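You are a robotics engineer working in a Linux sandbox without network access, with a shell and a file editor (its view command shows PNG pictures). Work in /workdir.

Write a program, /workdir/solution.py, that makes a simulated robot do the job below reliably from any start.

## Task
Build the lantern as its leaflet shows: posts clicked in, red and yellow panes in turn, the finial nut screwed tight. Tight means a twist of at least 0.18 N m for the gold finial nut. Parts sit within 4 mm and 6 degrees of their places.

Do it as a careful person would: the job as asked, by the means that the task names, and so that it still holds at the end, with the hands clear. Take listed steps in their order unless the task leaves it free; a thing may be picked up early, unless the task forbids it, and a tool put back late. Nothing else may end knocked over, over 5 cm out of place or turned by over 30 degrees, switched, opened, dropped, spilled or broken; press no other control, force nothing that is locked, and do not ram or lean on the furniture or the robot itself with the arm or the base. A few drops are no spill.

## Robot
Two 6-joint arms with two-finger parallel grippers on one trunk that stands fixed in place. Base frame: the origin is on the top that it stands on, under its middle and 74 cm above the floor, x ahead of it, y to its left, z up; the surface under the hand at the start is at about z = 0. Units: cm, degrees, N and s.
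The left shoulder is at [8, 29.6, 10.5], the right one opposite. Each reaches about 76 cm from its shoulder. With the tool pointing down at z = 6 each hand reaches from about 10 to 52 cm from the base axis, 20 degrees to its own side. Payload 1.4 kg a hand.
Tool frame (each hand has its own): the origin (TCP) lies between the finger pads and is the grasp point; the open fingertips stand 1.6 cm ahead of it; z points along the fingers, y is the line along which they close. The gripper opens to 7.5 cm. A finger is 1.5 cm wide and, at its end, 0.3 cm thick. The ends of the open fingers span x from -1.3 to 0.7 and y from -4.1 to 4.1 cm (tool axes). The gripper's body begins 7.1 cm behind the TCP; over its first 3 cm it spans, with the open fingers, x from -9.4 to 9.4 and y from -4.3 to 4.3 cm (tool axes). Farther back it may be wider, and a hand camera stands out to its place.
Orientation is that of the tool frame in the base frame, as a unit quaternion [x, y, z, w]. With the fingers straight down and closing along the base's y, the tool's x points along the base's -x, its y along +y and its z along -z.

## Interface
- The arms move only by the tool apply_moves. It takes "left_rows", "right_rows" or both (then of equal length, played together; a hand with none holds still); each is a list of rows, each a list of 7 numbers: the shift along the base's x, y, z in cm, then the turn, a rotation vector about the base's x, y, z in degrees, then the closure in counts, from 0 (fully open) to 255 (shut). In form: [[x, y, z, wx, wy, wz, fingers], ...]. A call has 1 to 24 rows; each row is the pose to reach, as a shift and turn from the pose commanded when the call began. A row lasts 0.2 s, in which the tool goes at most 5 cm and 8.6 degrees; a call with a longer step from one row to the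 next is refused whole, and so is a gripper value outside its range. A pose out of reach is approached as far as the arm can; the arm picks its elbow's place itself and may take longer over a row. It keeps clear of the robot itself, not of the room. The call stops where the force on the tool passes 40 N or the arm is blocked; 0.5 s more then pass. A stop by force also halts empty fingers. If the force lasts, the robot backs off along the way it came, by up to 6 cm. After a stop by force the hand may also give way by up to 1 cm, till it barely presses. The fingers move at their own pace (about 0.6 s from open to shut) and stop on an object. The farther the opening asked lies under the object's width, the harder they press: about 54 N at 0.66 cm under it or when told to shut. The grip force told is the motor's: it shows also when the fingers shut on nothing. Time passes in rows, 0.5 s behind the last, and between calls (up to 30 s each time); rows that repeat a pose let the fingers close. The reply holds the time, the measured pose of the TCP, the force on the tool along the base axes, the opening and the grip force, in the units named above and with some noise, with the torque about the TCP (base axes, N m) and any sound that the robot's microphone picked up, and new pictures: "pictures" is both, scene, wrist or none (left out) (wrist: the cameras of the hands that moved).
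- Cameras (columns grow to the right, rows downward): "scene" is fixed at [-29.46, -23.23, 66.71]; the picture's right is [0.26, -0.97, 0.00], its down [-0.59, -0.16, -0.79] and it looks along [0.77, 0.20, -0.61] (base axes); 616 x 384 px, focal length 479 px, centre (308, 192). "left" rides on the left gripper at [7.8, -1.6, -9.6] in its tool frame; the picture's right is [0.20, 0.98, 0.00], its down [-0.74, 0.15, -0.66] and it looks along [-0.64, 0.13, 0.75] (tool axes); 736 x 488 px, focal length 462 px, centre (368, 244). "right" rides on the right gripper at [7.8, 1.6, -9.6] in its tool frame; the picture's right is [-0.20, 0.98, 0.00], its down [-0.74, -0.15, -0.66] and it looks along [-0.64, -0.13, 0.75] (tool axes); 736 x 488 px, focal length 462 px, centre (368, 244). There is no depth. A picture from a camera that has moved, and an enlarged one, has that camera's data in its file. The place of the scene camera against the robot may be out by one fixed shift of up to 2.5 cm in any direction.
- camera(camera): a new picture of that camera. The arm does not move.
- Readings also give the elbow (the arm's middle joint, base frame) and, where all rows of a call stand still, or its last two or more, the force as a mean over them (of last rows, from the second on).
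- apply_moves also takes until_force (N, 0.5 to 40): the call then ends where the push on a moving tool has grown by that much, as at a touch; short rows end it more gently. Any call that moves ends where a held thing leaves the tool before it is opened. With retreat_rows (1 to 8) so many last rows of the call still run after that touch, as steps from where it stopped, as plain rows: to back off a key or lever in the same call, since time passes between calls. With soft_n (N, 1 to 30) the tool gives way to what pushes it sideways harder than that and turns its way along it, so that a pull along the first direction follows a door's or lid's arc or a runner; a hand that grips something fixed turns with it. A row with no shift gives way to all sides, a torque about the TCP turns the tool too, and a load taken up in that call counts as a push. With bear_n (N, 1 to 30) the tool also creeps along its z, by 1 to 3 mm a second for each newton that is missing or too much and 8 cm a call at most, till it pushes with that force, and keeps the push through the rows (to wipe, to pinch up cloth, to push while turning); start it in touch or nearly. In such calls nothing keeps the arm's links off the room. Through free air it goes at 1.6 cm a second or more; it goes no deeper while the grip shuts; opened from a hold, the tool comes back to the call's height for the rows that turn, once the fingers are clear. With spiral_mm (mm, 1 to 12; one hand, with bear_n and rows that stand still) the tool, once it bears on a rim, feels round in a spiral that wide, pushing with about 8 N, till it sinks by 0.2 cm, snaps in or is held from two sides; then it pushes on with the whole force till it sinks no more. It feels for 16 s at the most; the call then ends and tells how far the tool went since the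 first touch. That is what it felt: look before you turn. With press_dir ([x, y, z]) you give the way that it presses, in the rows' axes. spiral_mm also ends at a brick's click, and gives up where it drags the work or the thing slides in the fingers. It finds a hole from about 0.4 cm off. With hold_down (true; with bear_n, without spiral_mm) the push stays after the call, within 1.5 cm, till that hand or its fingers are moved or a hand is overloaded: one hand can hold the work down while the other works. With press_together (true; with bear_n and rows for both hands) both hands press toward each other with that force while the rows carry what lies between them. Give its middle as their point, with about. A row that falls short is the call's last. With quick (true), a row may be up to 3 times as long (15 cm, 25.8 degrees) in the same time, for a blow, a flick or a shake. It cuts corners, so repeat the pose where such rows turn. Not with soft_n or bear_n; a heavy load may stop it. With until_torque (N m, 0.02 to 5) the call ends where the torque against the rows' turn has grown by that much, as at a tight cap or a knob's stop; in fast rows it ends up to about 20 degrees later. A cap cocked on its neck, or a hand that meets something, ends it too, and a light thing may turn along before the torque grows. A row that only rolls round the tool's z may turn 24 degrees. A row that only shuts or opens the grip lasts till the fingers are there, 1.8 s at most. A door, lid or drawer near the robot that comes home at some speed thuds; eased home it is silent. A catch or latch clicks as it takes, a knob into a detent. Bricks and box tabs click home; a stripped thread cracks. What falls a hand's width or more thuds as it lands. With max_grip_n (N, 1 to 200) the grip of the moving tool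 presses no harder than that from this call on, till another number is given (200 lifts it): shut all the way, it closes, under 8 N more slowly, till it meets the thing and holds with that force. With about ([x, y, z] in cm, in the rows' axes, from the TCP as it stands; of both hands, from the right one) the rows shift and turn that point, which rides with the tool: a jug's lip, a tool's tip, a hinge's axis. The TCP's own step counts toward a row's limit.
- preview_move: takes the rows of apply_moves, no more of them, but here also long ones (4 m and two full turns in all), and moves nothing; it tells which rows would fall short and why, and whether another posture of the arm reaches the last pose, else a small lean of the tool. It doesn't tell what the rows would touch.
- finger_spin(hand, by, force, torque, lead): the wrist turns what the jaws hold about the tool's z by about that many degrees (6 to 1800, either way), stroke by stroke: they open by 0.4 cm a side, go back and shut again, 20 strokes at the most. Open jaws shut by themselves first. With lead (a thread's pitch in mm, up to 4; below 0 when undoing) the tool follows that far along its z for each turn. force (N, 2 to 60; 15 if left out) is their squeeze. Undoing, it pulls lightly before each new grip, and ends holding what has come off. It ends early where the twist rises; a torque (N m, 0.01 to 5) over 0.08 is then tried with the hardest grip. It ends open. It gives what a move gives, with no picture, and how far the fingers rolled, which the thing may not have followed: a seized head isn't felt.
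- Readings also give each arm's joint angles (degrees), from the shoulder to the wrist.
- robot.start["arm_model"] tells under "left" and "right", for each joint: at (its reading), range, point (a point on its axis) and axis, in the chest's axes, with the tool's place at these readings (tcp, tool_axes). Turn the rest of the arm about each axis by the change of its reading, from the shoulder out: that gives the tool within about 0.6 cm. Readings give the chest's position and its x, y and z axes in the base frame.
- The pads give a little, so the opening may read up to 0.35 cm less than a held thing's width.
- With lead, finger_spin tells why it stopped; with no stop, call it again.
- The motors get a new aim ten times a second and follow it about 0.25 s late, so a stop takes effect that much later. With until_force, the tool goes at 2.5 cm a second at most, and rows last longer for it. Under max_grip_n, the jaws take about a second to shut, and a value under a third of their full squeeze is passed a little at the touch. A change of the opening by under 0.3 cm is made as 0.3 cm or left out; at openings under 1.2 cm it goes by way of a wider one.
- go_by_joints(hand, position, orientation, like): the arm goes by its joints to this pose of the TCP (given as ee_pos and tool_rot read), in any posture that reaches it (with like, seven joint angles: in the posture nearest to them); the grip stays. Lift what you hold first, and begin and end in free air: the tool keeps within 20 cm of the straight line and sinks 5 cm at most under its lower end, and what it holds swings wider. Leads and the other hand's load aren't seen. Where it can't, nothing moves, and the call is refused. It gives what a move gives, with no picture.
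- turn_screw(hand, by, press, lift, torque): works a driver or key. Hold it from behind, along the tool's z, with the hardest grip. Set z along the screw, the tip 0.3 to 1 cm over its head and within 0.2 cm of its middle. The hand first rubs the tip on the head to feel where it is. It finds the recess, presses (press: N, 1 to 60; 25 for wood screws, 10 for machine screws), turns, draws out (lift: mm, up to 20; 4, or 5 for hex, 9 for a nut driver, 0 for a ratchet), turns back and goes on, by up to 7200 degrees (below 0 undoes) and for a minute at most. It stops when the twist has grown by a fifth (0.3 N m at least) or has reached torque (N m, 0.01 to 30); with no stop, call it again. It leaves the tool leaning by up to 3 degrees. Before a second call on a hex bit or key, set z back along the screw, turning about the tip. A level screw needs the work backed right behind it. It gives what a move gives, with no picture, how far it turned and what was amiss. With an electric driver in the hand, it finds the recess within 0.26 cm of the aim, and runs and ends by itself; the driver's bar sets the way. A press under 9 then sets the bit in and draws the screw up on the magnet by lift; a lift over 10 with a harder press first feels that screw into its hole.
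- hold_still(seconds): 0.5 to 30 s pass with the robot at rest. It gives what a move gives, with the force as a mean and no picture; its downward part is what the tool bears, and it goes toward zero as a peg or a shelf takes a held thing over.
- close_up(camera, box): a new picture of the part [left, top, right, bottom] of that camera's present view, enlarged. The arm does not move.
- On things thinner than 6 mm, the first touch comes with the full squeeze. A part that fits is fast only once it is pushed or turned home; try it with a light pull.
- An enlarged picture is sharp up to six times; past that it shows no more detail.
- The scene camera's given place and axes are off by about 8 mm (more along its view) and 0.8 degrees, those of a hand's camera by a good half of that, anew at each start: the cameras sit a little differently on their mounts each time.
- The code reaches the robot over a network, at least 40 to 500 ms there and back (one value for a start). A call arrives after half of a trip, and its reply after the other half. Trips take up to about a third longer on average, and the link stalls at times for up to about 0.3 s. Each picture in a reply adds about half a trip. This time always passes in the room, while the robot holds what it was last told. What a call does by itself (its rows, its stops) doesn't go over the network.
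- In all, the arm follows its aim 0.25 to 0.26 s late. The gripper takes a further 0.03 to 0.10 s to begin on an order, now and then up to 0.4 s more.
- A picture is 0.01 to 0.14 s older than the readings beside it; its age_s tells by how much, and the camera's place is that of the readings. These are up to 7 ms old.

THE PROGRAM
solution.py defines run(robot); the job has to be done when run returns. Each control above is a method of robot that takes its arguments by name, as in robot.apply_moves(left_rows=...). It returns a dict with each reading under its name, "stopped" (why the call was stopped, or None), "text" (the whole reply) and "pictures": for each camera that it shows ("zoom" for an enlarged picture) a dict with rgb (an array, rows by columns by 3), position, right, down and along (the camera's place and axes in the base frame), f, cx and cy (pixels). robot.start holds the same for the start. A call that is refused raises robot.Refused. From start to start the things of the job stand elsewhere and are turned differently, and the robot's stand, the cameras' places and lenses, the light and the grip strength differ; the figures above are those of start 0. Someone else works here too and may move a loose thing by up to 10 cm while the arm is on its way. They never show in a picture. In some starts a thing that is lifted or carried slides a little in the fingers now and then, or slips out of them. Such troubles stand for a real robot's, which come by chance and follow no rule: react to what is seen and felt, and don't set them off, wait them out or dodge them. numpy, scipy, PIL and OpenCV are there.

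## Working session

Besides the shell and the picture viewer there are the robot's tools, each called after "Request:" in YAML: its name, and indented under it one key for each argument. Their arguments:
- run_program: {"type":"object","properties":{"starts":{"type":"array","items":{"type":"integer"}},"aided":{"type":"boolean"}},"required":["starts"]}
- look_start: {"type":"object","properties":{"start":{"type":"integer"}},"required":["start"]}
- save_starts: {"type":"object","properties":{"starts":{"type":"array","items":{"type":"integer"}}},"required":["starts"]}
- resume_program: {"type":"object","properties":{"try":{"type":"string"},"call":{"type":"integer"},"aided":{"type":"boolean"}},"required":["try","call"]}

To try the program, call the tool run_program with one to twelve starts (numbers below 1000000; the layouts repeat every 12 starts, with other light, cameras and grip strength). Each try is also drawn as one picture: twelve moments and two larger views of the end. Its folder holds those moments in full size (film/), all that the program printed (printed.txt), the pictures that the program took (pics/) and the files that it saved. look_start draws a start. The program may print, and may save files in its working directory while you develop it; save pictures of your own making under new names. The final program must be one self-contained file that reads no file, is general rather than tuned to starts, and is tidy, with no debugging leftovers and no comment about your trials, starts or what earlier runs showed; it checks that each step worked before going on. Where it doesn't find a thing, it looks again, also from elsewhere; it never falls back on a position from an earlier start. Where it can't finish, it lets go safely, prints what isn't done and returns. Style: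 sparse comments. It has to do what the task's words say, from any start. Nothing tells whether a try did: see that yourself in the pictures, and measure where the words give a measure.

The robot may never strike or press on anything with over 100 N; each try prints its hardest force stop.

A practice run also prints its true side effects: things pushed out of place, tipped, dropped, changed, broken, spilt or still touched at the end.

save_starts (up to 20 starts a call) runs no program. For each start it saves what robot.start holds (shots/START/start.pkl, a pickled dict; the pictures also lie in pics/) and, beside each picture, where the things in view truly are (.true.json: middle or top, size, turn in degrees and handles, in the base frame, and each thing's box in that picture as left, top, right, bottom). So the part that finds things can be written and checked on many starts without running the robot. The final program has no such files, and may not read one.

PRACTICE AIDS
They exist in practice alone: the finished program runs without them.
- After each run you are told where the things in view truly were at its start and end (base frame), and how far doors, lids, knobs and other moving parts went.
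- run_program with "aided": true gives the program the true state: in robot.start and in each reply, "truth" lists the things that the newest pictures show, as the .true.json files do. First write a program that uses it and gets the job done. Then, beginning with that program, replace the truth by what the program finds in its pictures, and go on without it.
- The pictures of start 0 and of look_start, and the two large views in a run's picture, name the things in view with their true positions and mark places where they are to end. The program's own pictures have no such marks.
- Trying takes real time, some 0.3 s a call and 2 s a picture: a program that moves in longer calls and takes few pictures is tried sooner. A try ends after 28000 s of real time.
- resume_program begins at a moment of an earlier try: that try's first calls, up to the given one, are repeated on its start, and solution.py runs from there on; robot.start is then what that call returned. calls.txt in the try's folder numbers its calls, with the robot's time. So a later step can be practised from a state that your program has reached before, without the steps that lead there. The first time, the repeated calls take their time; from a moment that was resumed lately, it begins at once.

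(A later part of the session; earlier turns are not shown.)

```bash
cd /workdir; cat src/b_shapes.py src/c_vision.py
```

```text
# ------------------------------------------------------------------ shapes

# Brightness, redness and yellowness of each material against the table's (see tone).
TONES = {
    "table": (0, 0, 0), "wood": (-0.4, 0.28, -0.11), "post": (-0.66, 0.37, -0.05), "hole": (-1.05, 0.42, -0.11), "white": (0.17, -0.12, -0.15),
    "red": (-0.33, 0.9, -0.1), "yellow": (-0.24, 0.14, 0.67), "gold": (-0.27, 0.16, 0.6), "cream": (0.2, -0.09, -0.05),
    "tan": (0.03, -0.04, -0.005), "grey": (0.03, -0.075, -0.09), "hand": (-0.57, -0.08, -0.13), "unknown": (0, 0, 0)}
MATERIAL = {name: i for i, name in enumerate(TONES)}
TONE = np.array(list(TONES.values()))
DECK, CIRCLE, APOTHEM, ROOF_SEAT, NUT_SEAT, ROD_TOP = 2.6, 7.23, 6.26, 9.9, 13.5, 14.3


class Piece:
    """A convex piece of a thing. Marks lie on a surface; quiet pieces only hide others."""

    def __init__(self, points, material, mark=False, quiet=False):
        self.points = P = np.asarray(points, float)
        self.material, self.mark, self.quiet = MATERIAL[material], mark, quiet or material == "unknown"
        hull = ConvexHull(P)
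        self.planes = np.unique(np.round(hull.equations, 4), axis=0)
        face = np.repeat(np.arange(len(hull.simplices)), 3)
        other = hull.neighbors.ravel()
        n1, n2 = hull.equations[face, :3], hull.equations[other, :3]
        keep = (face < other) & ((n1 * n2).sum(1) < 0.99995)
        self.ends = hull.simplices[:, [[1, 2], [0, 2], [0, 1]]].reshape(-1, 2)[keep]
        self.n1, self.n2 = n1[keep], n2[keep]
        self.centre = (P.min(0) + P.max(0)) / 2
        self.radius = norm(P - self.centre, axis=1).max()


def lathe(profile, n=24, at=(0, 0)):
    a = np.arange(n) * 2 * np.pi / n
    return np.array([(at[0] + r * np.cos(t), at[1] + r * np.sin(t), z) for z, r in profile for t in a])


def block(x, y, z0, z1, at=(0, 0)):
    return np.array([(at[0] + i * x / 2, at[1] + j * y / 2, z) for i in (-1, 1) for j in (-1, 1) for z in (z0, z1)])


def rounded(x, y, r, z0, z1):
    corner = lathe([(z0, r), (z1, r)], 8)
    return np.concatenate([corner + (i * (x / 2 - r), j * (y / 2 - r), 0) for i in (-1, 1) for j in (-1, 1)])


SHAPE = {
    "base": [Piece(lathe([(0.1, 9.4), (0.76, 9.4), (0.82, 9.34)], 6), "wood"),
             Piece(lathe([(0.3, 8.95), (DECK - 0.06, 8.95), (DECK, 8.89)], 6), "wood"),
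             Piece(lathe([(DECK, 0.38), (ROD_TOP - 0.15, 0.38), (ROD_TOP, 0.26)], 16), "gold")]
    + [Piece(lathe([(DECK - 0.02, 0.56), (DECK - 0.01, 0.56)], 16, (CIRCLE, 0)) @ rz(a).T, "hole", mark=True)
       for a in range(0, 360, 60)]
    + [Piece(block(0.51, 5.28, DECK - 0.02, DECK - 0.01, (APOTHEM, 0)) @ rz(a).T, "hole", mark=True)
       for a in range(30, 360, 60)],
    "roof": [Piece(lathe([(0, 9.41), (1.1, 9.41)], 6), "wood"),
             Piece(lathe([(1.1, 9.41), (1.4, 3)], 6), "red"),
             Piece(lathe([(1.3, 5.5), (2.7, 1.9)], 6), "red", quiet=True),
             Piece(lathe([(2.1, 1.9), (3.58, 1.9)]), "red", quiet=True),
             Piece(lathe([(3.58, 1.9), (3.6, 1.9)]), "gold"),
             Piece(lathe([(3.6, 0.5), (3.61, 0.5)], 16), "hole", mark=True)],
    "post": [Piece(lathe(profile, 16), "post") for profile in (
        [(0, 0.3), (0.15, 0.44), (1.2, 0.44)], [(1.2, 0.675), (2.4, 0.675), (2.6, 0.565)],
        [(2.6, 0.565), (2.8, 0.675), (3.05, 0.675), (3.3, 0.605)], [(3.3, 0.605), (6.9, 0.605)],
        [(6.9, 0.605), (7.15, 0.675), (7.4, 0.675), (7.6, 0.565)], [(7.6, 0.565), (7.8, 0.675), (8.9, 0.675), (9, 0.575)])],
    "red": [Piece(block(5.06, 0.39, 0, 9.1), "red")],
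    "yellow": [Piece(block(5.06, 0.39, 0, 9.1), "yellow")],
    "ring": [Piece(lathe([(0, 2.1), (1.4, 2.1)]), "grey"), Piece(lathe([(1.4, 2), (4.38, 2)]), "tan"),
             Piece(lathe([(4.38, 2), (4.4, 2)]), "cream"), Piece(lathe([(4.4, 0.5), (4.41, 0.5)], 16), "gold", mark=True)],
    "nut": [Piece(lathe([(0, 1.37), (1.44, 1.37)]), "gold"),
            Piece(lathe([(1.44, 0.58), (1.86, 0.97), (2.42, 1.19), (3, 1.07), (3.7, 0.32)]), "gold")],
    "post rack": [Piece(rounded(12, 19, 0.4, 0.17, 2), "white")],
    "pane rack": [Piece(rounded(16, 19, 0.4, 0.17, 2), "white")],
    "finger": [Piece([(0.75, -0.08, 1.39), (0.75, 0.17, 1.39), (-0.51, -0.09, 1.38), (-0.51, 0.25, 1.38),
                      (0.79, 0.05, -1.31), (0.79, 0.63, -1.31), (-1.7, 0.4, -1.31)], "hand"),
               Piece([(-0.51, -0.09, 1.38), (0.79, 0.05, -1.31), (0.79, 0.63, -1.31), (-4.39, 0.12, -2.87), (-4.8, 1, -2.87),
                      (0.79, 2.2, -5.09), (0.23, 2.52, -6.77), (0.2, 0.4, -6.77), (-6.2, 0.5, -6.77), (-6.2, 1.8, -6.77)], "hand")],
    "palm": [Piece(points, "unknown") for points in (
        block(10.4, 9, -9.4, -6.7, (-4.3, 0)), block(11, 13, -7.4, -6.4, (-4.4, 0)), block(4, 4, -6.7, -4.9, (-7.8, 0)),
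        lathe([(-24, 3.6), (-9, 3.2)], 8, (-4.4, 0)), block(7, 1.2, -12.6, -11.3, (2, 0)))],
    "lens": [Piece(block(3.6, 3.6, -3.4, 0), "unknown")]}


# ------------------------------------------------------------------ vision

def spread(cm, degrees):
    """Information matrix of a pose with these standard deviations."""
    return np.diag(1 / np.r_[np.ones(3) * cm, rad(np.ones(3) * degrees)] ** 2)


class Node:
    """A frame with an estimated pose T in its parent, and perhaps a shape."""

    def __init__(self, kind, T, parent=None):
        self.kind, self.T, self.parent = kind, np.array(T, float), parent
        self.pieces = SHAPE.get(kind, [])

    def world(self):
        return self.T if self.parent is None else self.parent.world() @ self.T

    def chain(self):
        return [self] + (self.parent.chain() if self.parent else [])

    def attach(self, parent):
        T = self.world()
        self.parent, self.T = parent, T if parent is None else inv(parent.world()) @ T

    @property
    def place(self):
        return self.world()[:3, 3]

    @property
    def axis(self):
        return self.world()[:3, 2]


def tone(rgb):
    """Brightness, redness and yellowness on a log scale, where a colour cast is only an offset."""
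    v = np.log(np.asarray(rgb, np.float32) + 12)
    return np.stack([0.6 * v.mean(-1), v[..., 0] - v[..., 1], 0.7 * (v[..., 1] - v[..., 2])], -1)


def camera_pose(picture):
    axes = np.array([picture["right"], picture["down"], picture["along"]], float).T
    return pose(picture["position"], Rotation.from_matrix(axes).as_matrix())


class View:
    """A picture and the node of the camera that took it."""

    def __init__(self, picture, camera):
        self.camera, self.f = camera, picture["f"]
        self.centre = np.array([picture["cx"], picture["cy"]]) - 0.5
        self.rgb = cv2.GaussianBlur(np.asarray(picture["rgb"], np.float32), (0, 0), 0.7)
        self.size = np.array(self.rgb.shape[1::-1])
        self.tone, self.open = tone(self.rgb), np.ones(self.rgb.shape[:2], np.float32)

    def project(self, X):
        C = apply(inv(self.camera.world()), X)
        return self.centre + self.f * C[..., :2] / np.maximum(C[..., 2:], 0.1), C

    def rays(self, uv):
        d = np.concatenate([(uv - self.centre) / self.f, np.ones(np.shape(uv)[:-1] + (1,))], -1)
        return unit(d @ self.camera.world()[:3, :3].T)

    def inside(self, uv, margin=3):
        return ((uv > margin) & (uv < self.size - 1 - margin)).all(-1)

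    def shows(self, uv, C):
        return self.inside(uv) & (C[..., 2] > 3) & (sample(self.open, uv) > 0.5)


def sample(image, uv):
    uv = np.asarray(uv, np.float32)
    if not uv.size:
        return np.zeros(uv.shape[:-1] + image.shape[2:], np.float32)
    flat = np.clip(uv.reshape(len(uv), -1, 2), -9, 9999)
    return cv2.remap(image, flat, None, cv2.INTER_LINEAR, borderMode=cv2.BORDER_REPLICATE).reshape(uv.shape[:-1] + image.shape[2:])


def cast(eye, rays, things):
    """For each ray the distance, material and index of the first thing it meets."""
    far = np.where(rays[:, 2] < -0.01, -eye[2] / np.minimum(rays[:, 2], -0.01) + 1.5, 1e3)
    material, who = np.full(len(rays), MATERIAL["table"]), np.full(len(rays), -1)
    for k, thing in enumerate(things):
        T = thing.world()
        o, d = (eye - T[:3, 3]) @ T[:3, :3], rays @ T[:3, :3]
        for piece in thing.pieces:
            to = piece.centre - o
            along = d @ to
            near = np.flatnonzero((to @ to - along ** 2 < piece.radius ** 2) & (along > -piece.radius))
            if not len(near):
                continue
            slope = d[near] @ piece.planes[:, :3].T
            t = -(piece.planes[:, :3] @ o + piece.planes[:, 3]) / np.where(np.abs(slope) < 1e-9, 1e-9, slope)
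            enter, leave = np.where(slope < 0, t, -1e9).max(1), np.where(slope >= 0, t, 1e9).min(1)
            met = (enter < leave) & (enter > 0.5)
            enter = enter - 0.5 * piece.mark
            met &= enter < far[near]
            i = near[met]
            far[i], material[i], who[i] = enter[met], piece.material, k
    return far, material, who


class Outline:
    """Points along the visible outlines of some things in a view, with the contrast expected at each."""

    def __init__(self, view, targets, things, gap=5.0):
        self.view, self.targets = view, targets
        eye = view.camera.place
        rows = []
        for k, thing in enumerate(targets):
            T = thing.world()
            o = (eye - T[:3, 3]) @ T[:3, :3]
            for piece in thing.pieces:
                if piece.quiet:
                    continue
                A, B = piece.points[piece.ends[:, 0]], piece.points[piece.ends[:, 1]]
                rim = np.flatnonzero(((o - A) * piece.n1).sum(1) * ((o - A) * piece.n2).sum(1) < 0)
                A, B = A[rim], B[rim]
                sight = (A + B) / 2 - o
                out = np.cross(B - A, sight)
                length = norm(out, axis=1) / (sight ** 2).sum(1) * view.f
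                out = unit(out) * np.sign((out * (piece.n1 + piece.n2)[rim]).sum(1))[:, None]
                count = np.where(length < 1.5, 0, np.clip(np.round(length / gap), 1, 150)).astype(int)
                e = np.repeat(np.arange(len(rim)), count)
                s = (np.arange(len(e)) - np.repeat(np.cumsum(count) - count, count) + 0.5) / count[e]
                rows.append(np.c_[A[e] + s[:, None] * (B - A)[e], out[e] @ T[:3, :3].T, np.full(len(e), k),
                                  np.full(len(e), piece.material), np.minimum(length[e] / count[e] / gap, 1)])
        rows = np.concatenate(rows)
        self.local, self.who = rows[:, :3], rows[:, 6].astype(int)
        uv, C = view.project(self.points())
        n = unit((rows[:, 3:6] @ view.camera.world()[:3, :3])[:, :2])
        ok = np.flatnonzero(view.shows(uv, C))
        depth, own = norm(C[ok], axis=1), rows[ok, 7].astype(int)
        step = max(1.5, view.f / 600)
        far, material, _ = cast(eye, view.rays(np.concatenate([uv[ok] + s * step * n[ok] for s in (-0.7, 1, 2.5)])), things)
        far, material = far.reshape(3, -1), material.reshape(3, -1)
        contrast = TONE[own] - TONE[material[1]]
        seen = (material[0] == own) & (far[0] > depth - 6) & (far[1] > depth - 0.6) & (material[2] == material[1])
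        seen &= (material[1] != MATERIAL["unknown"]) & (norm(contrast, axis=1) > 0.08)
        ok = ok[seen]
        self.local, self.who, self.normal, self.weight = self.local[ok], self.who[ok], n[ok], rows[ok, 8]
        self.contrast = contrast[seen]
        self.uv, self.depth = uv[ok], C[ok, 2]

    def points(self):
        T = np.array([t.world() for t in self.targets])[self.who]
        return np.einsum("nij,nj->ni", T[:, :3, :3], self.local) + T[:, :3, 3]

    def strength(self, step):
        """How well a step in tone, from outside to inside, matches the expected one: 0 to 1."""
        size = norm(self.contrast, axis=1)[:, None]
        along = np.einsum("nkc,nc->nk", step, self.contrast) / size
        return np.clip(along / (0.45 * size), 0, 1) * np.clip(along / (norm(step, axis=2) + 1e-6), 0, 1) ** 2, along

    def search(self, reach, keep=3):
        """Offsets along the normal of the best few edges near each point, and their strengths."""
        s = np.arange(-reach - 5, reach + 6)
        tangent = self.normal[:, ::-1] * (1, -1)
        at = self.uv[:, None] + s[:, None] * self.normal[:, None]
        rgb = sum(sample(self.view.rgb, at + t * tangent[:, None]) for t in (-1.2, 0, 1.2)) / 3
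        shade = tone(rgb)
        value, along = self.strength(shade[:, :-4] - shade[:, 4:])
        peak = np.zeros_like(value)
        peak[:, 1:-1] = (along[:, 1:-1] >= along[:, :-2]) & (along[:, 1:-1] > along[:, 2:])
        value = (value + 0.02 * np.clip(along, 0, 2)) * peak * self.view.inside(at[:, 2:-2], 1)
        value[:, :3] = value[:, -3:] = 0
        best = np.argsort(-value, 1)[:, :keep]
        value = np.take_along_axis(value, best, 1)
        row = np.arange(len(best))[:, None, None]
        window = rgb[row, np.clip(best[..., None] + 2 + np.arange(-3, 4), 0, len(s) - 1)]
        jump = window[:, :, :2].mean(2) - window[:, :, -2:].mean(2)
        rise = np.einsum("nkwc,nkc->nkw", window[:, :, :-1] - window[:, :, 1:], jump)
        rise = np.clip(rise - 0.3 * rise.max(2, keepdims=True), 0, None) + 1e-6
        return s[best + 2] + rise @ (np.arange(6) - 2.5) / rise.sum(2), np.where(value > 0.15, value, 0)

    def best_shift(self, reach, pick=None):
        """The shift of the picture, up to reach pixels, that fits the outline best."""
        k = max(1, int(reach / 14))
        small = cv2.GaussianBlur(self.view.tone, (0, 0), 0.9 * k)
        s = np.arange(-reach, reach + 1, 1.5 * k)
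        shifts = np.stack(np.meshgrid(s, s), -1).reshape(-1, 2)
        at, n = self.uv[:, None] + shifts, 1.8 * k * self.normal[:, None]
        value = self.strength(sample(small, at - n) - sample(small, at + n))[0]
        score = self.weight @ np.where(self.view.inside(at), value, 0.25) / self.weight.sum()
        i = np.argmax(score - 0.06 * (shifts ** 2).sum(1) / reach ** 2)
        return shifts[i], score[i]


def twist_of(T):
    return np.r_[T[:3, 3], logm(T[:3, :3])]


class Fit:
    """Moves the free nodes till the outlines of the targets lie on the edges in the pictures.

    looks: (view, targets) pairs. free: for each node its expected pose and the information on it.
    """

    def __init__(self, looks, free, things):
        self.looks, self.free, self.things = looks, free, things
        self.nodes = list(free)

    def outlines(self, gap):
        found = [Outline(view, targets, self.things, gap) for view, targets in self.looks if targets]
        return [o for o in found if len(o.uv)]

    def slopes(self, o, normal):
        """Pixel positions, and how their offsets along the normal change with each free node."""
        X = o.points()
        uv, C = o.view.project(X)
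        g = np.c_[normal, -(normal * C[:, :2]).sum(1) / C[:, 2]] * (o.view.f / C[:, 2:]) @ o.view.camera.world()[:3, :3].T
        J = np.zeros((len(X), len(self.nodes), 6))
        cameras = o.view.camera.chain()
        for i, node in enumerate(self.nodes):
            sign = np.array([node in t.chain() for t in o.targets], float)[o.who] - (node in cameras)
            if sign.any():
                T = node.world()
                J[:, i] = sign[:, None] * np.c_[g @ T[:3, :3], np.cross(X - T[:3, 3], g) @ T[:3, :3]]
        return uv, J.reshape(len(X), -1)

    def step(self, terms):
        n = 6 * len(self.nodes)
        H, b = np.zeros((n, n)), np.zeros(n)
        for i, node in enumerate(self.nodes):
            T0, info = self.free[node]
            s = slice(6 * i, 6 * i + 6)
            D = inv(T0) @ node.T
            A = np.eye(6)
            A[:3, :3] = D[:3, :3]
            A[3:, 3:] = expm(logm(D[:3, :3]) / 2)
            H[s, s], b[s] = A.T @ info @ A, -A.T @ info @ twist_of(D)
        for J, miss, w in terms:
            H += J.T @ (J * w[:, None])
            b += J.T @ (w * miss)
        for node, d in zip(self.nodes, np.linalg.solve(H, b).reshape(-1, 6)):
            node.T = node.T @ pose(d[:3], expm(d[3:]))

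    def share(self, o):
        """Weights such that a long outline does not count as endless evidence."""
        total = np.bincount(o.who, o.weight, len(o.targets))
        most = np.array([120 if t.kind == "base" else 40 for t in o.targets])
        return o.weight * np.minimum(1, most / np.maximum(total, 1))[o.who]

    def rough(self, cm):
        """Slides each view's outlines as a whole onto the picture."""
        jobs = [(o, o.uv + o.best_shift(np.clip(cm * o.view.f / np.median(o.depth), 8, 200))[0])
                for o in self.outlines(10.0)]
        for _ in range(3):
            terms = []
            for o, goal in jobs:
                for axis in np.eye(2):
                    uv, J = self.slopes(o, np.tile(axis, (len(goal), 1)))
                    terms.append((J, (goal - uv) @ axis, self.share(o) / (o.view.f / 15) ** 2))
            self.step(terms)
        return self

    def refine(self, cms=(0.8, 0.5, 0.25, 0.15)):
        for cm in cms:
            jobs = []
            for o in self.outlines(7.0 if cm > 0.3 else 5.0):
                scale = o.view.f / o.depth
                reach = int(np.clip(cm * np.median(scale), 4, 60))
                offset, value = o.search(reach)
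                jobs.append((o, offset + (o.uv * o.normal).sum(1)[:, None], value, reach, np.hypot(0.5, 0.02 * scale)))
            for shrink in (0.6, 0.4, 0.3, 0.2):
                terms = []
                for o, goal, value, reach, noise in jobs:
                    uv, J = self.slopes(o, o.normal)
                    miss = goal - (uv * o.normal).sum(1)[:, None]
                    width = np.maximum(shrink * reach, 1.5 * noise)[:, None]
                    like = value / (1 + (miss / width) ** 2) ** 2
                    k = np.argmax(like, 1)[:, None]
                    miss, like = np.take_along_axis(miss, k, 1)[:, 0], np.take_along_axis(like, k, 1)[:, 0]
                    terms.append((J, miss, self.share(o) * like * (1.5 / width[:, 0]) ** 2))
                self.step(terms)
        self.found = {}
        for o, goal, value, reach, noise in jobs:
            miss = goal - (o.view.project(o.points())[0] * o.normal).sum(1)[:, None]
            hit = ((np.abs(miss) < 2.5 * noise[:, None]) & (value > 0.25)).any(1)
            weight = o.weight * np.minimum(norm(o.contrast, axis=1) / 0.3, 1)
            for k, thing in enumerate(o.targets):
                self.found[o.view, thing] = np.array([weight[(o.who == k) & hit].sum(), weight[o.who == k].sum()])
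        self.jobs = jobs
        return self

    def best_of(self, *methods):
        """Runs each method from the present poses, and keeps the result that the pictures support best."""
        start, tried = [node.T for node in self.nodes], []
        for method in methods:
            for node, T in zip(self.nodes, start):
                node.T = T
            method()
            share, length = self.support()
            tried.append((share * length / (length + 8), [node.T for node in self.nodes], self.found, self.jobs))
        _, poses, self.found, self.jobs = max(tried, key=lambda trial: trial[0])
        for node, T in zip(self.nodes, poses):
            node.T = T

    def support(self, things=None, view=None):
        """The share of the outline that lies on edges, and the outline's length in points."""
        hit, total = sum((n for (v, t), n in self.found.items()
                          if (things is None or t in things) and view in (None, v)), np.zeros(2))
        return hit / max(total, 1e-6), total
```

```bash
cd /workdir; cat src/e_find.py src/e_plan.py
```

```text
# --------------------------------------------------------------- searching

TABLE_TONE = np.array([3.03, 0.16, 0.2])
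CELL = 0.5
GROUND = np.stack(np.meshgrid(np.arange(-8, 74, CELL), np.arange(-58, 46, CELL), [0.], indexing="ij"), -1)[:, :, 0]
LYING_NUT = pose((-1.75, 0, 1.36), ry(99))


def ramp(v, a, b):
    return np.clip((v - a) / (b - a), 0, 1)


class Shot(View):
    """A picture kept for searching, with the arms masked out and its pixels sorted by colour."""

    def __init__(self, picture, arm):
        self.arm, self.q = arm, arm.q
        super().__init__(picture, Node(None, arm.camera.world()))
        for other in arm.room.arms:
            P, r = other.balls(other.q[None])
            uv, C = self.project(P[0])
            for at, depth, radius in zip(uv, C[:, 2], r + (0.25 if other is arm else 1.5)):
                if depth > radius + 1 and np.abs(at).max() < 5000:
                    cv2.circle(self.open, tuple(at.astype(int).tolist()), int(self.f * radius / depth), 0, -1)
        table, some = TABLE_TONE, self.tone[::4, ::4][self.open[::4, ::4] > 0]
        for wide in (2, 1.5, 1):
            near = (np.abs(some - table) < wide * np.array([0.15, 0.05, 0.05])).all(1)
            table = np.median(some[near], 0) if near.sum() > 400 else table
        b, r, y = np.moveaxis(self.tone - table.astype(np.float32), -1, 0)
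        gold = ramp(y, 0.17, 0.33) * ramp(r - y, 0.5, 0.25)
        self.colour = {"gold": gold, "red": ramp(r, 0.42, 0.62) * (1 - gold),
                       "wood": ramp(r, 0.06, 0.15) * ramp(r, 0.75, 0.55) * ramp(b, -0.12, -0.25) * ramp(y, 0.25, 0.1),
                       "white": ramp(b - 1.5 * y - r, 0.14, 0.3) * ramp(b, -0.2, -0.05)}
        self.colour["pane"] = gold + self.colour["red"]

    def colours(self, name, X):
        """How much the points have this colour, and whether they are in the picture."""
        uv, C = self.project(X)
        shown = self.shows(uv, C)
        return sample(self.colour[name], uv) * shown, shown


def spots(xs, ys, zs):
    return np.array([(x, y, z) for x in xs for y in ys for z in np.atleast_1d(zs)], float)


def border(x, y, z):
    return np.r_[spots(np.linspace(-x, x, 5), (-y, y), z), spots((-x, x), np.linspace(-y, y, 5), z)]


def hexagon(r, z):
    corners = lathe([(z, r)], 6)
    return np.concatenate([corners + s * (np.roll(corners, 1, 0) - corners) for s in (0, 1 / 3, 2 / 3)])


def roof_stencil(z):
    return [("red", np.r_[lathe([(z + 1.5, 7.8)], 6) @ rz(6).T, lathe([(z + 1.5, 7.8)], 6) @ rz(-6).T,
                          lathe([(z + 1.5, 6.5), (z + 1.5, 4)], 6) @ rz(30).T], True),
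            ("gold", lathe([(z + 3.6, 1.2)], 6), True), ("red", hexagon(10.6, z + 1.5), False)]


def lying_pane(colour):
    return Pattern([(colour, spots((-3.8, -1.5, 1.5, 3.8), (-1.9, 1.9), 0.4), True), (colour, border(5.5, 3.5, 0.4), False)],
                   range(0, 180, 8), [pose(R=rz(a)) @ pose((-4.55, 0, 0.2), ry(90) @ rz(90)) for a in (0, 180)])


# A stencil lists points that have, or have not, a colour. It is tried at each heading; a match stands for one of the poses.
Pattern = namedtuple("Pattern", "stencil headings poses")
AS_IS, TWOFOLD, SIXFOLD = (list(pose(R=rz(np.arange(n) * 360 / n))) for n in (1, 2, 6))
PATTERNS = {
    "base": Pattern([("wood", np.r_[hexagon(8, DECK), hexagon(4.5, DECK)], True), ("wood", hexagon(11.3, 1.3), False)],
                    range(0, 60, 6), SIXFOLD),
    "roofed": Pattern(roof_stencil(ROOF_SEAT), range(0, 60, 6), SIXFOLD),
    "roof": Pattern(roof_stencil(0), range(0, 60, 6), AS_IS),
    "post rack": Pattern([("white", border(5.2, 8.7, 2), True), ("white", border(7.3, 10.8, 2), False),
                          ("wood", spots((-3.5, 3.5), (-7, 0, 7), (4, 7)), True)], range(0, 180, 5), TWOFOLD),
    "pane rack": Pattern([("white", border(7.3, 8.8, 2), True), ("white", border(9.3, 10.8, 2), False),
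                          ("pane", spots((-6, -2.6, 2.6, 6), (-7.5, 0, 7.5), (4, 8)), True)], range(0, 180, 5), TWOFOLD),
    "ring": Pattern([("white", lathe([(4.4, 1.25)], 8), True), ("white", lathe([(4.4, 3.2), (0, 3.6)], 12), False)], [0], AS_IS),
    "nut": Pattern([("gold", lathe([(1.5, 0.6)], 6), True), ("pane", lathe([(1.5, 3), (1.5, 4)], 12), False),
                    ("white", lathe([(0, 3)], 12), False)], [0], AS_IS + [pose(R=rz(a)) @ LYING_NUT for a in range(0, 360, 30)]),
    "post": Pattern([("wood", spots(np.linspace(-3.8, 3.8, 7), [0], 0.7), True), ("wood", border(5.6, 1.8, 0.7), False)],
                    range(0, 180, 6), [T @ pose((-4.5, 0, 0.675), ry(90)) for T in TWOFOLD]),
    "red": lying_pane("red"), "yellow": lying_pane("gold")}


def scan(shots, pattern, allowed, n=5):
    """The best few matches of a stencil on the table: score, and pose."""
    layers, best, yaw = {}, np.zeros(GROUND.shape[:2]), np.zeros(GROUND.shape[:2])
    for colour, z in {(colour, z) for colour, P, _ in pattern.stencil for z in P[:, 2]}:
        value, shown = np.sum([shot.colours(colour, GROUND + (0, 0, z)) for shot in shots], 0)
        layers[colour, z] = np.pad(cv2.GaussianBlur((value / (shown + 0.2)).astype(np.float32), (0, 0), 0.7), 40)
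    w, h = best.shape
    for a in pattern.headings:
        score = np.ones_like(best)
        for colour, P, wanted in pattern.stencil:
            cells = np.round(P @ rz(a).T / CELL).astype(int) + 40
            mean = sum(layers[colour, z][i:i + w, j:j + h] for (i, j, _), z in zip(cells, P[:, 2])) / len(P)
            score *= 0.03 + mean if wanted else (1 - mean) ** 2
        yaw[score > best] = a
        best = np.maximum(best, score)
    best, found = best * allowed, []
    while len(found) < n and best.max() > max([0.25 * s for s, _ in found], default=0):
        at = np.unravel_index(np.argmax(best), best.shape)
        found.append((best[at], pose(GROUND[at], rz(yaw[at]))))
        best[norm(GROUND - GROUND[at], axis=2) < 3] = 0
    return found


def resting(node, cm, degrees):
    """The expected pose of a thing that can shift and turn on the table."""
    A = np.kron(np.eye(2), node.T[:3, :3])
    return node.T.copy(), A.T @ spread([cm, cm, 0.03], [0.1, 0.1, degrees]) @ A


# ------------------------------------------------------ grasps and regrasps

class Hold:
    """One way to grip a part. Pinches: height on the part, offset across it, depth along the fingers, merit."""

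    def __init__(self, pinches, width, opening, grip, leans=(-65, 65), headings=(0,), liked=10, final=True, rolls=(0,)):
        self.width, self.opening, self.grip, self.final = width, opening, grip, final
        found = [(pose((x, 0, z), pointing(a, lean)) @ pose((0, 0, -depth), rz(roll)), merit - abs(lean - liked) / 15 - abs(roll) / 5)
                 for z, x, depth, merit in pinches for lean in range(leans[0], leans[1] + 1, 5) for a in headings for roll in rolls]
        self.poses, self.merit = (np.array(column) for column in zip(*found))
        self.height = pinches[0][0]


PANE_HOLDS = [Hold([(8.1, x, 0.4, -abs(x) / 2) for x in (-1.2, -0.6, 0, 0.6, 1.2)], 0.39, 2.4, 40),
              Hold([(7.9, 0, 0.3, 0)], 5.06, 6.8, 12, headings=(90,), final=False)]
HOLDS = {"post": [Hold([(7.9, 0, 0.1, 0)], 1.35, 3.4, 200)], "red": PANE_HOLDS, "yellow": PANE_HOLDS,
         "ring": [Hold([(3.2, 0, 0.7, 0), (3.7, 0, 0.9, -1)], 4, 6.4, 20)],
         "roof": [Hold([(3.3, 0, 0.9, 0)], 3.7, 6, 200, headings=(0, 15, 30, 45))],
         "nut": [Hold([(0.9, 0, 1.2, 0), (1.1, 0, 1.1, -0.5)], 2.7, 4.6, 200, (10, 35), liked=20),
                 Hold([(0.9, 0, 1.2, 5)], 2.8, 5.2, 30, (-140, 140), final=False, liked=0, rolls=(-16, 0, 16))]}
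TURNS = {"post": 36, "red": 2, "yellow": 2, "ring": 36, "roof": 6, "nut": 36}
FIRST_TURN, LIFTS = 60, pose([(0, 0, 1.5), (0, 0, 3)])
Plan = namedtuple("Plan", "score arm hold pick place seat")


def alike(kind):
    """The turns about a part's axis that change nothing."""
    return pose(R=rz(np.arange(TURNS[kind]) * 360 / TURNS[kind]))


def backed(T, cm):
    return T @ pose((0, 0, -cm))


def weakest(*scores):
    """A chain's score: near that of its weakest link, but the others count a little."""
    return 2 - 3 * np.logaddexp.reduce(-np.array(scores) / 3)


class Seat:
    """A place for a part, on a holder or on the table.

    way: shifts from there on the way in. mouth: how much higher the part rests if it misses.
    poses: the part's allowed poses in the seat's frame. settled: the pose that it takes once let go.
    turns: angles through which the hand has to turn the part there.
    """

    def __init__(self, kind, holder, T, way, mouth=0, poses=None, settled=None, turns=()):
        self.kind, self.holder, self.node = kind, holder, Node(None, T, holder)
        self.way, self.mouth, self.settled, self.turns = np.array(way, float), mouth, settled, turns
        self.part, self.loose = None, False
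        self.poses = alike(kind) if poses is None else poses

    def shifts(self):
        return self.way @ self.holder.world()[:3, :3].T if self.holder else self.way

    def moves(self):
        return [*pose(self.shifts()), *(orbit(np.eye(4), self.node.place, a) for a in self.turns)]


def lantern_seats(base):
    """The places of the parts, in the order of the leaflet."""
    seats = [Seat("ring", base, pose((0, 0, DECK)), [(0, 0, 13.5), (0, 0, 12.2)], ROD_TOP - DECK)]
    seats += [Seat("post", base, pose(R=rz(a)) @ pose((CIRCLE, 0, 1.4)), [(0, 0, 3.2), (0, 0, 1.6)], 1.2)
              for a in range(0, 360, 60)]
    for kind, first in (("red", 30), ("yellow", 90)):
        seats += [Seat(kind, base, pose(R=rz(a)) @ pose((APOTHEM, 0, 1.1), rz(90)),
                       [rz(a) @ (2.6, 0, 2.5), (0, 0, 2.3), (0, 0, 1.9)], 1.5) for a in range(first, 360, 120)]
    return seats + [Seat("roof", base, pose((0, 0, ROOF_SEAT)), [(0, 0, 6.2), (0, 0, 4.6)], 3.65),
                    Seat("nut", base, pose((0, 0, ROD_TOP - 0.3)), [(0, 0, 2.2), (0, 0, 0.9)], 0.3,
                         turns=(30, -30, -FIRST_TURN))]


def rack_seats(rack):
    if rack.kind == "post rack":
        return [Seat("post", rack, pose((x, y, 0.8)), [(0, 0, 3.2), (0, 0, 1.6)], 1.2) for x in (-3.5, 3.5) for y in (-7, 0, 7)]
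    return [Seat("red", rack, pose((x, y, 0.5)), [(0, 0, 3.5), (0, 0, 1.9)], 1.5) for x in (-4.3, 4.3) for y in (-7.5, 0, 7.5)]


class Planner:
    """Chooses arm and grasp, and where no single grasp will do, a place to set the part down in between."""

    def __init__(self, room, part):
        self.room, self.part = room, part

    def ease(self, arm, hold, T, moves):
        """For tool poses T that hold the part, how easy it is to come, hold and leave; -inf where it can't."""
        stages = [(T, hold.opening, 0), (backed(T, 2.5), hold.opening, 0.3), (backed(T, 5), hold.opening, 0.5)]
        stages += [(move @ T, hold.width, 0) for move in moves]
        solved, other = [arm.solve(S) for S, _, _ in stages], self.room.other(arm)
        parked = [other.solve(other.parking())[0]]
        room = np.min([r for _, r in solved], 0)
        ok = np.nonzero((room > 3) & (np.abs(solved[0][0][..., 4]) < 1.25) & (T[..., 2, 2] < -0.2))
        gap = np.full(len(ok[0]), 1.2)
        for k, ((q, _), (_, width, more)) in enumerate(zip(solved, stages)):
            live = gap > 0.05
            if live.any():
                gap[live] = np.minimum(gap[live], arm.clearance(q[ok][live], width, False, [self.part], parked[:k == 2]) - more)
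        score = np.full(room.shape, -np.inf)
        score[ok] = np.where(gap > 0.05, 3 * gap + np.minimum(room[ok], 12) / 4 - np.abs(solved[0][0][ok][:, 4]), -np.inf)
        return score

    def options(self, poses, moves=LIFTS, among=None, final=False):
        """For each arm and hold: the ease of each grasp with the part in the best of these poses, and the tool's pose."""
        found = {}
        for arm in self.room.arms:
            for hold in HOLDS[self.part.kind]:
                T = poses[None] @ hold.poses[:, None]
                score = np.full(T.shape[:2], -np.inf)
                wanted = np.isfinite(among[arm, hold][0]) if among else np.ones(len(T), bool)
                if wanted.any() and (hold.final or not final):
                    score[wanted] = self.ease(arm, hold, T[wanted], moves)
                found[arm, hold] = score.max(1), T[np.arange(len(T)), score.argmax(1)]
        return found

    def as_held(self, arm, hold, seat):
        """The best way into a seat with the grasp that the hand has now."""
        T = seat.node.world() @ seat.poses @ inv(self.part.T)
        score = self.ease(arm, hold, T, seat.moves())
        return Plan(score.max(), arm, hold, None, T[score.argmax()], seat)

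    def link(self, picks, places, seat):
        plans = []
        for (arm, hold), (a, pick) in picks.items():
            b, place = places[arm, hold]
            k = np.argmax(hold.merit + a + b)
            plans.append(Plan(hold.merit[k] + a[k] + b[k], arm, hold, pick[k], place[k], seat))
        return max(plans, key=lambda plan: plan.score)

    def into(self, seat, picks=None, final=False):
        return self.options(seat.node.world() @ seat.poses, seat.moves(), picks, final)

    def out_of(self, T):
        return self.options(T @ alike(self.part.kind))

    def in_place(self, seat):
        """The best grasp of the part as it sits in its seat."""
        picks = self.options(self.part.world() @ alike(self.part.kind), seat.moves()[1:], final=True)
        return self.link(picks, picks, seat)

    def direct(self, seat):
        self.picks = self.out_of(self.part.world())
        return self.link(self.picks, self.into(seat, self.picks, True), seat)

    def detour(self, seat, spares):
        """The first move of the best chain of two or three."""
        end, stops = self.into(seat, final=True), []
        for spare in spares:
            leave = self.out_of(spare.node.world() @ (spare.poses[0] if spare.settled is None else spare.settled))
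            stops.append((self.link(self.picks, self.into(spare, self.picks), spare), leave, self.link(leave, end, seat).score))
        chains = [(weakest(first.score, last), first) for first, _, last in stops]
        if max((score for score, _ in chains), default=-np.inf) < 2:
            for second, _, last in stops:
                if np.isfinite(last):
                    come = self.into(second.seat)
                    chains += [(weakest(first.score, self.link(leave, come, None).score, last) - 1, first) for first, leave, _ in stops]
        score, first = max(chains, key=lambda chain: chain[0], default=(-np.inf, None))
        return first and first._replace(score=score)

    def free_spots(self, n):
        """Places on the table with room round them, within easy reach."""
        room = self.room
        P = np.stack(np.meshgrid(np.arange(12, 54, 2.), np.arange(-36, 37, 2.), [0.5]), -1).reshape(-1, 3)
        gap = np.min([gap_to(t, P) - 2 * (extent([t])[:, 2].max() > 5) for t in room.things + room.fixed if t is not self.part], 0)
        gap = np.minimum(gap, -(P[:, :2] @ room.low_fence[:, :2].T + room.low_fence[:, 2]).max(1) - 2)
        reach = np.min([np.abs(norm(P[:, :2] - arm.root[:2], axis=1) - 31) for arm in room.arms], 0)
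        score, spots = np.where(gap > 3, np.minimum(gap, 12) - np.maximum(reach - 7, 0) / 2, -np.inf), []
        while len(spots) < n and np.isfinite(score.max()):
            spots.append(P[np.argmax(score)] * (1, 1, 0))
            score[norm(P - spots[-1], axis=1) < 7] = -np.inf
        return spots

    def table_seats(self, many):
        kind, seats, way = self.part.kind, [], [(0, 0, 3), (0, 0, 1)]
        for spot in self.free_spots(12 if many else 4):
            if kind != "nut":
                seats.append(Seat(kind, None, pose(spot), way))
                continue
            tipped = np.array([pose((0, 0, 1.37 * abs(np.sin(rad(t)))), rz(a) @ ry(t)) for t in (-26, 26) for a in range(0, 360, 15)])
            seats.append(Seat(kind, None, pose(spot), way, poses=tipped, settled=np.eye(4)))
            arm = min(self.room.arms, key=lambda arm: norm(spot - arm.root))
            seats += [Seat(kind, None, pose(spot, rz(heading(arm.root - spot) + a)), way, poses=LYING_NUT @ pose(R=rz([0, 180])))
                      for a in (range(0, 360, 40) if many else (0, 70, -70))]
        return seats
```

```bash
cd /workdir; cat src/f_survey.py src/h_run.py
```

```text
WORKTOP = np.array([p for p in spots(np.arange(2, 64, 4), np.arange(-46, 27, 4), 2) if p[0] > 16 or abs(p[1]) < 20])


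class Survey:
    """Finds the things on the table with the hands' cameras, from high above them."""

    def __init__(self, room):
        self.room, self.shots, self.absent, self.calibrated = room, [], [], False

    def lookouts(self, arm):
        """Poses and postures with the hand clear above everything."""
        q = rad(arm.random.uniform((-100, -45, 55, 45, -50, -110), (100, 30, 140, 83, 50, 110), (14000, 6)))
        T = arm.true(q)[0]
        q = q[(T[:, 2, 3] > 16.5) & (T[:, 2, 3] < 32) & (T[:, 2, 2] < -0.6) & (T[:, 0, 3] > 0)]
        q = q[(arm.lowest(q) > 15.5) & (arm.clearance(q) > 1.6)]
        return arm.true(q)[0], q

    def shoot(self, arm, T, score):
        arm.travel_to_one(T[np.argsort(-score)])
        self.shots.append(Shot(arm.robot.camera(camera=arm.name)["pictures"][arm.name], arm))
        return self.shots[-1]

    def sweep(self):
        """New shots that cover the whole worktop, each time from other places."""
        self.shots, need = [], np.ones(len(WORKTOP))
        for arm in self.room.arms:
            def covered(T):
                sight = (T @ arm.camera.T)[..., None, :3, 3] - WORKTOP
                return arm.sees(T, WORKTOP) * ramp(norm(sight, axis=-1), 75, 35) * ramp(unit(sight)[..., 2], 0.25, 0.7)

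            T, _ = self.lookouts(arm)
            side = ramp((WORKTOP[:, 1] + 8) * np.sign(arm.root[1]), -30, 5) + 0.2
            for _ in range(4 if len(T) else 0):
                self.shoot(arm, T, covered(T) @ (need * side))
                need *= 1 - 0.8 * covered(arm.hand.T)
            arm.park()
        print("  sweep", len(T), np.percentile(need, (50, 80, 95)).round(2))  #D

    def stock(self, rack):
        """The parts that stand in a rack."""
        parts = []
        for seat in rack_seats(rack):
            face = apply(seat.node.world(), spots(np.linspace(-2, 2, 5), [0], (6, 7, 8, 8.7)))
            red, gold = (sum(shot.colours(name, face)[0].sum() for shot in self.shots) for name in ("red", "gold"))
            parts.append(Node("yellow" if seat.kind == "red" and gold > red else seat.kind, seat.node.T, rack))
        return parts

    def match(self, thing, parts):
        """Fits a thing and the parts on it to the nearest shots; tells how well these show it, from 0 to 1."""
        middle, slack = apply(thing.T, [(0, 0, 1.5)]), 1 if self.calibrated else 7
        shots = [s for s in self.shots if s.shows(*s.project(middle))[0]]
        shots = sorted(shots, key=lambda s: norm(s.camera.place - middle))[:5]
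        self.absent = []
        if not shots:
            return np.nan
        targets = [thing, *parts]
        free = {s.camera: (s.camera.T.copy(), spread(0.15 * slack, 0.35 * slack)) for s in shots}
        free[thing] = resting(thing, 1.5, 15)
        fit = Fit([(s, targets) for s in shots], free, targets + [t for t in self.room.things if t not in targets])
        if not self.calibrated or BULK[thing.kind][0][0] > 5:
            fit.rough(2 if self.calibrated else 4)
        share, length = fit.refine((1.2, 0.8, 0.5, 0.25)).support()
        for shot in shots:
            shot.camera.T = free[shot.camera][0]
        self.absent = [part for part in parts if fit.support([part])[0] < 0.3 and fit.support([part])[1] > 25]
        return share * length / (length + 8)

    def search(self, thing):
        """Looks for a lost thing in the present shots."""
        room, old = self.room, thing.T
        parts = [t for t in room.lost if t.parent is thing]
        fresh = "rack" in thing.kind and not any(seat.holder is thing for seat in room.seats)
        allowed = np.min([norm(GROUND[..., :2] - arm.root[:2], axis=2) for arm in room.arms], 0) < 62
        for other in room.things + room.fixed:
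            if other.parent is None:
                allowed &= gap_to(other, GROUND + (0, 0, 0.5)) > 0
        pattern = PATTERNS["roofed" if any(t.kind == "roof" for t in parts) else thing.kind]
        best = (0.55, None, None)
        for score, T in scan(self.shots, pattern, allowed):
            tried = []  #D
            for P in pattern.poses if parts or len(pattern.poses) > 6 else pattern.poses[:1]:
                thing.T = T @ P
                load = self.stock(thing) if fresh else parts
                support = self.match(thing, load) - (apart(thing.T, old)[1] / 6000 if parts else 0)
                tried.append(support)  #D
                if support > best[0]:
                    best = (support, thing.T, load)
            print("  scan", thing.kind, round(score, 2), T[:2, 3], np.sort(tried)[::-1][:3].round(2))  #D
            if best[0] > 0.75:
                break
        _, T, load = best
        thing.T = old if T is None else T
        if T is None:
            return False
        room.lost = [t for t in room.lost if t is not thing and t not in load]
        room.things += [thing, *load]
        if fresh:
            for seat, part in zip(rack_seats(thing), load):
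                seat.part, part.rest = part, part.T.copy()
                room.seats.append(seat)
        if self.calibrated:
            room.widen([thing])
        return True

    def find(self):
        """Searches for all that is lost, and looks again from elsewhere while something still is."""
        room = self.room
        for again in range(4):
            if again and room.lost:
                self.sweep()
            for thing in sorted((t for t in room.lost if t.parent is None), key=lambda t: -BULK[t.kind][0][1]):
                self.search(thing)
        if any(t.kind == "base" for t in room.lost):
            raise Trouble("the base is nowhere to be seen")

    def review(self):
        """Checks that everything is where it was, and finds what is not."""
        room = self.room
        self.sweep()
        for thing in [t for t in room.things if t.parent is None]:
            family, old = room.family(thing), thing.T
            support = self.match(thing, [t for t in family if t is not thing])
            print("  review", thing.kind, round(support, 2), np.round(apart(old, thing.T), 1), [p.kind for p in self.absent])  #D
            if support < 0.65:
                thing.T = old
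                room.things = [t for t in room.things if t not in family]
                room.lost += family
            else:
                for part in self.absent:
                    room.lose(part)
        self.find()

    def fit_mounts(self):
        """Finds how each camera sits on its hand, from the outline of the open fingers."""
        for arm in self.room.arms:
            view = View(arm.robot.start["pictures"][arm.name], arm.camera)
            fit = Fit([(view, arm.fingers)], {arm.camera: (arm.mount, spread(0.45, 0.45))}, [arm.hand, *arm.fingers])
            fit.rough(1.4).refine((0.6, 0.4, 0.2, 0.1))
            print("mount", arm.name, np.round(fit.support(), 2))  #D

    def sightings(self, arm, base):
        """Postures of the arm, each with the hand's pose against the base as its camera saw it."""
        been, seen = [arm.q], []
        T, q = arm.viewpoints(base.place + (0, 0, 3), (22, 36), n=6000)
        T, q = (x[arm.lowest(q) > 15.5] for x in (T, q))
        while len(seen) < 4 and len(been) - len(seen) < 3:
            shot = self.shoot(arm, T, norm(q[:, None] - np.array(been), axis=2).min(1))
            been.append(arm.q)
            fit = Fit([(shot, [base])], {shot.camera: (shot.camera.T.copy(), spread(1, 3))}, [base])
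            share, length = fit.rough(4).refine((1.2, 0.8, 0.5, 0.25, 0.15)).support()
            print("  sighting", arm.name, round(share, 2), round(length))  #D
            if share > 0.7 and length > 150:
                seen.append((arm, arm.q, inv(base.T) @ shot.camera.T @ inv(arm.camera.T)))
        arm.park()
        return seen

    def calibrate(self, base):
        """Finds the joints' zero errors from sightings of the base; tells whether these agreed."""
        arms = self.room.arms
        seen = [s for arm in arms for s in self.sightings(arm, base)]
        if len(seen) < 8:
            return False

        def misses(x):
            T, out = pose((x[0], x[1], 0), rz(x[2])), [x[3:] / np.tile(np.repeat([rad(1.5), 0.1, rad(0.4)], (6, 3, 3)), 2)]
            for arm, q, relative in seen:
                y = x[3:].reshape(2, 12)[arms.index(arm)]
                model = forward(arm.root, q + y[:6])[0] @ pose(y[6:9], expm(y[9:]))
                out.append(twist_of(inv(model) @ T @ relative) / np.repeat([0.1, rad(0.2)], 3))
            return np.concatenate(out)

        found = least_squares(misses, np.r_[base.place[:2], heading(base.T[:3, 0]), np.zeros(24)], x_scale="jac")
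        print("calib", np.round(np.sqrt(np.mean(found.fun[24:] ** 2)), 2), (found.x[:2] - base.place[:2]).round(2))  #D
        if np.sqrt(np.mean(found.fun[24:] ** 2)) > 2:
            return False
        base.T = pose((*found.x[:2], 0), rz(found.x[2]))
        for arm, y in zip(arms, found.x[3:].reshape(2, 12)):
            arm.zero, arm.tool = y[:6], pose(y[6:9], expm(y[9:]))
            arm.put(arm.q)
        for shot in self.shots:
            shot.camera.T = shot.arm.true(shot.q)[0] @ shot.arm.camera.T
        return True

    def begin(self):
        """Gets to know the arms and the kit, and gives the base."""
        room, base = self.room, Node("base", np.eye(4))
        self.fit_mounts()
        for arm in room.arms:
            arm.rise()
        for _ in range(4):
            room.things, room.lost = [], [base]
            self.sweep()
            self.find()
            if self.calibrate(base):
                break
        else:
            raise Trouble("the sightings of the base do not agree")
        self.calibrated = True
        room.lost = [Node(kind, np.eye(4)) for kind in ("pane rack", "post rack", "roof", "ring", "nut")]
        keep_survey(self)  #D
        self.find()
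        if room.lost:
            raise Trouble(f"the {room.lost[0].kind} is nowhere to be seen")
        room.widen([base])
        room.floor = 0
        return base


def run(robot):
    job = Job(robot)
    try:
        job.build()
    except (Trouble, ValueError, robot.Refused) as trouble:
        print("Giving up:", trouble)
    job.leave()
    left = [seat.kind for seat in job.open_seats()] if job.steps else ["the whole lantern"]
    print("Not done: " + ", ".join(left) if left else "The lantern is built.")
```

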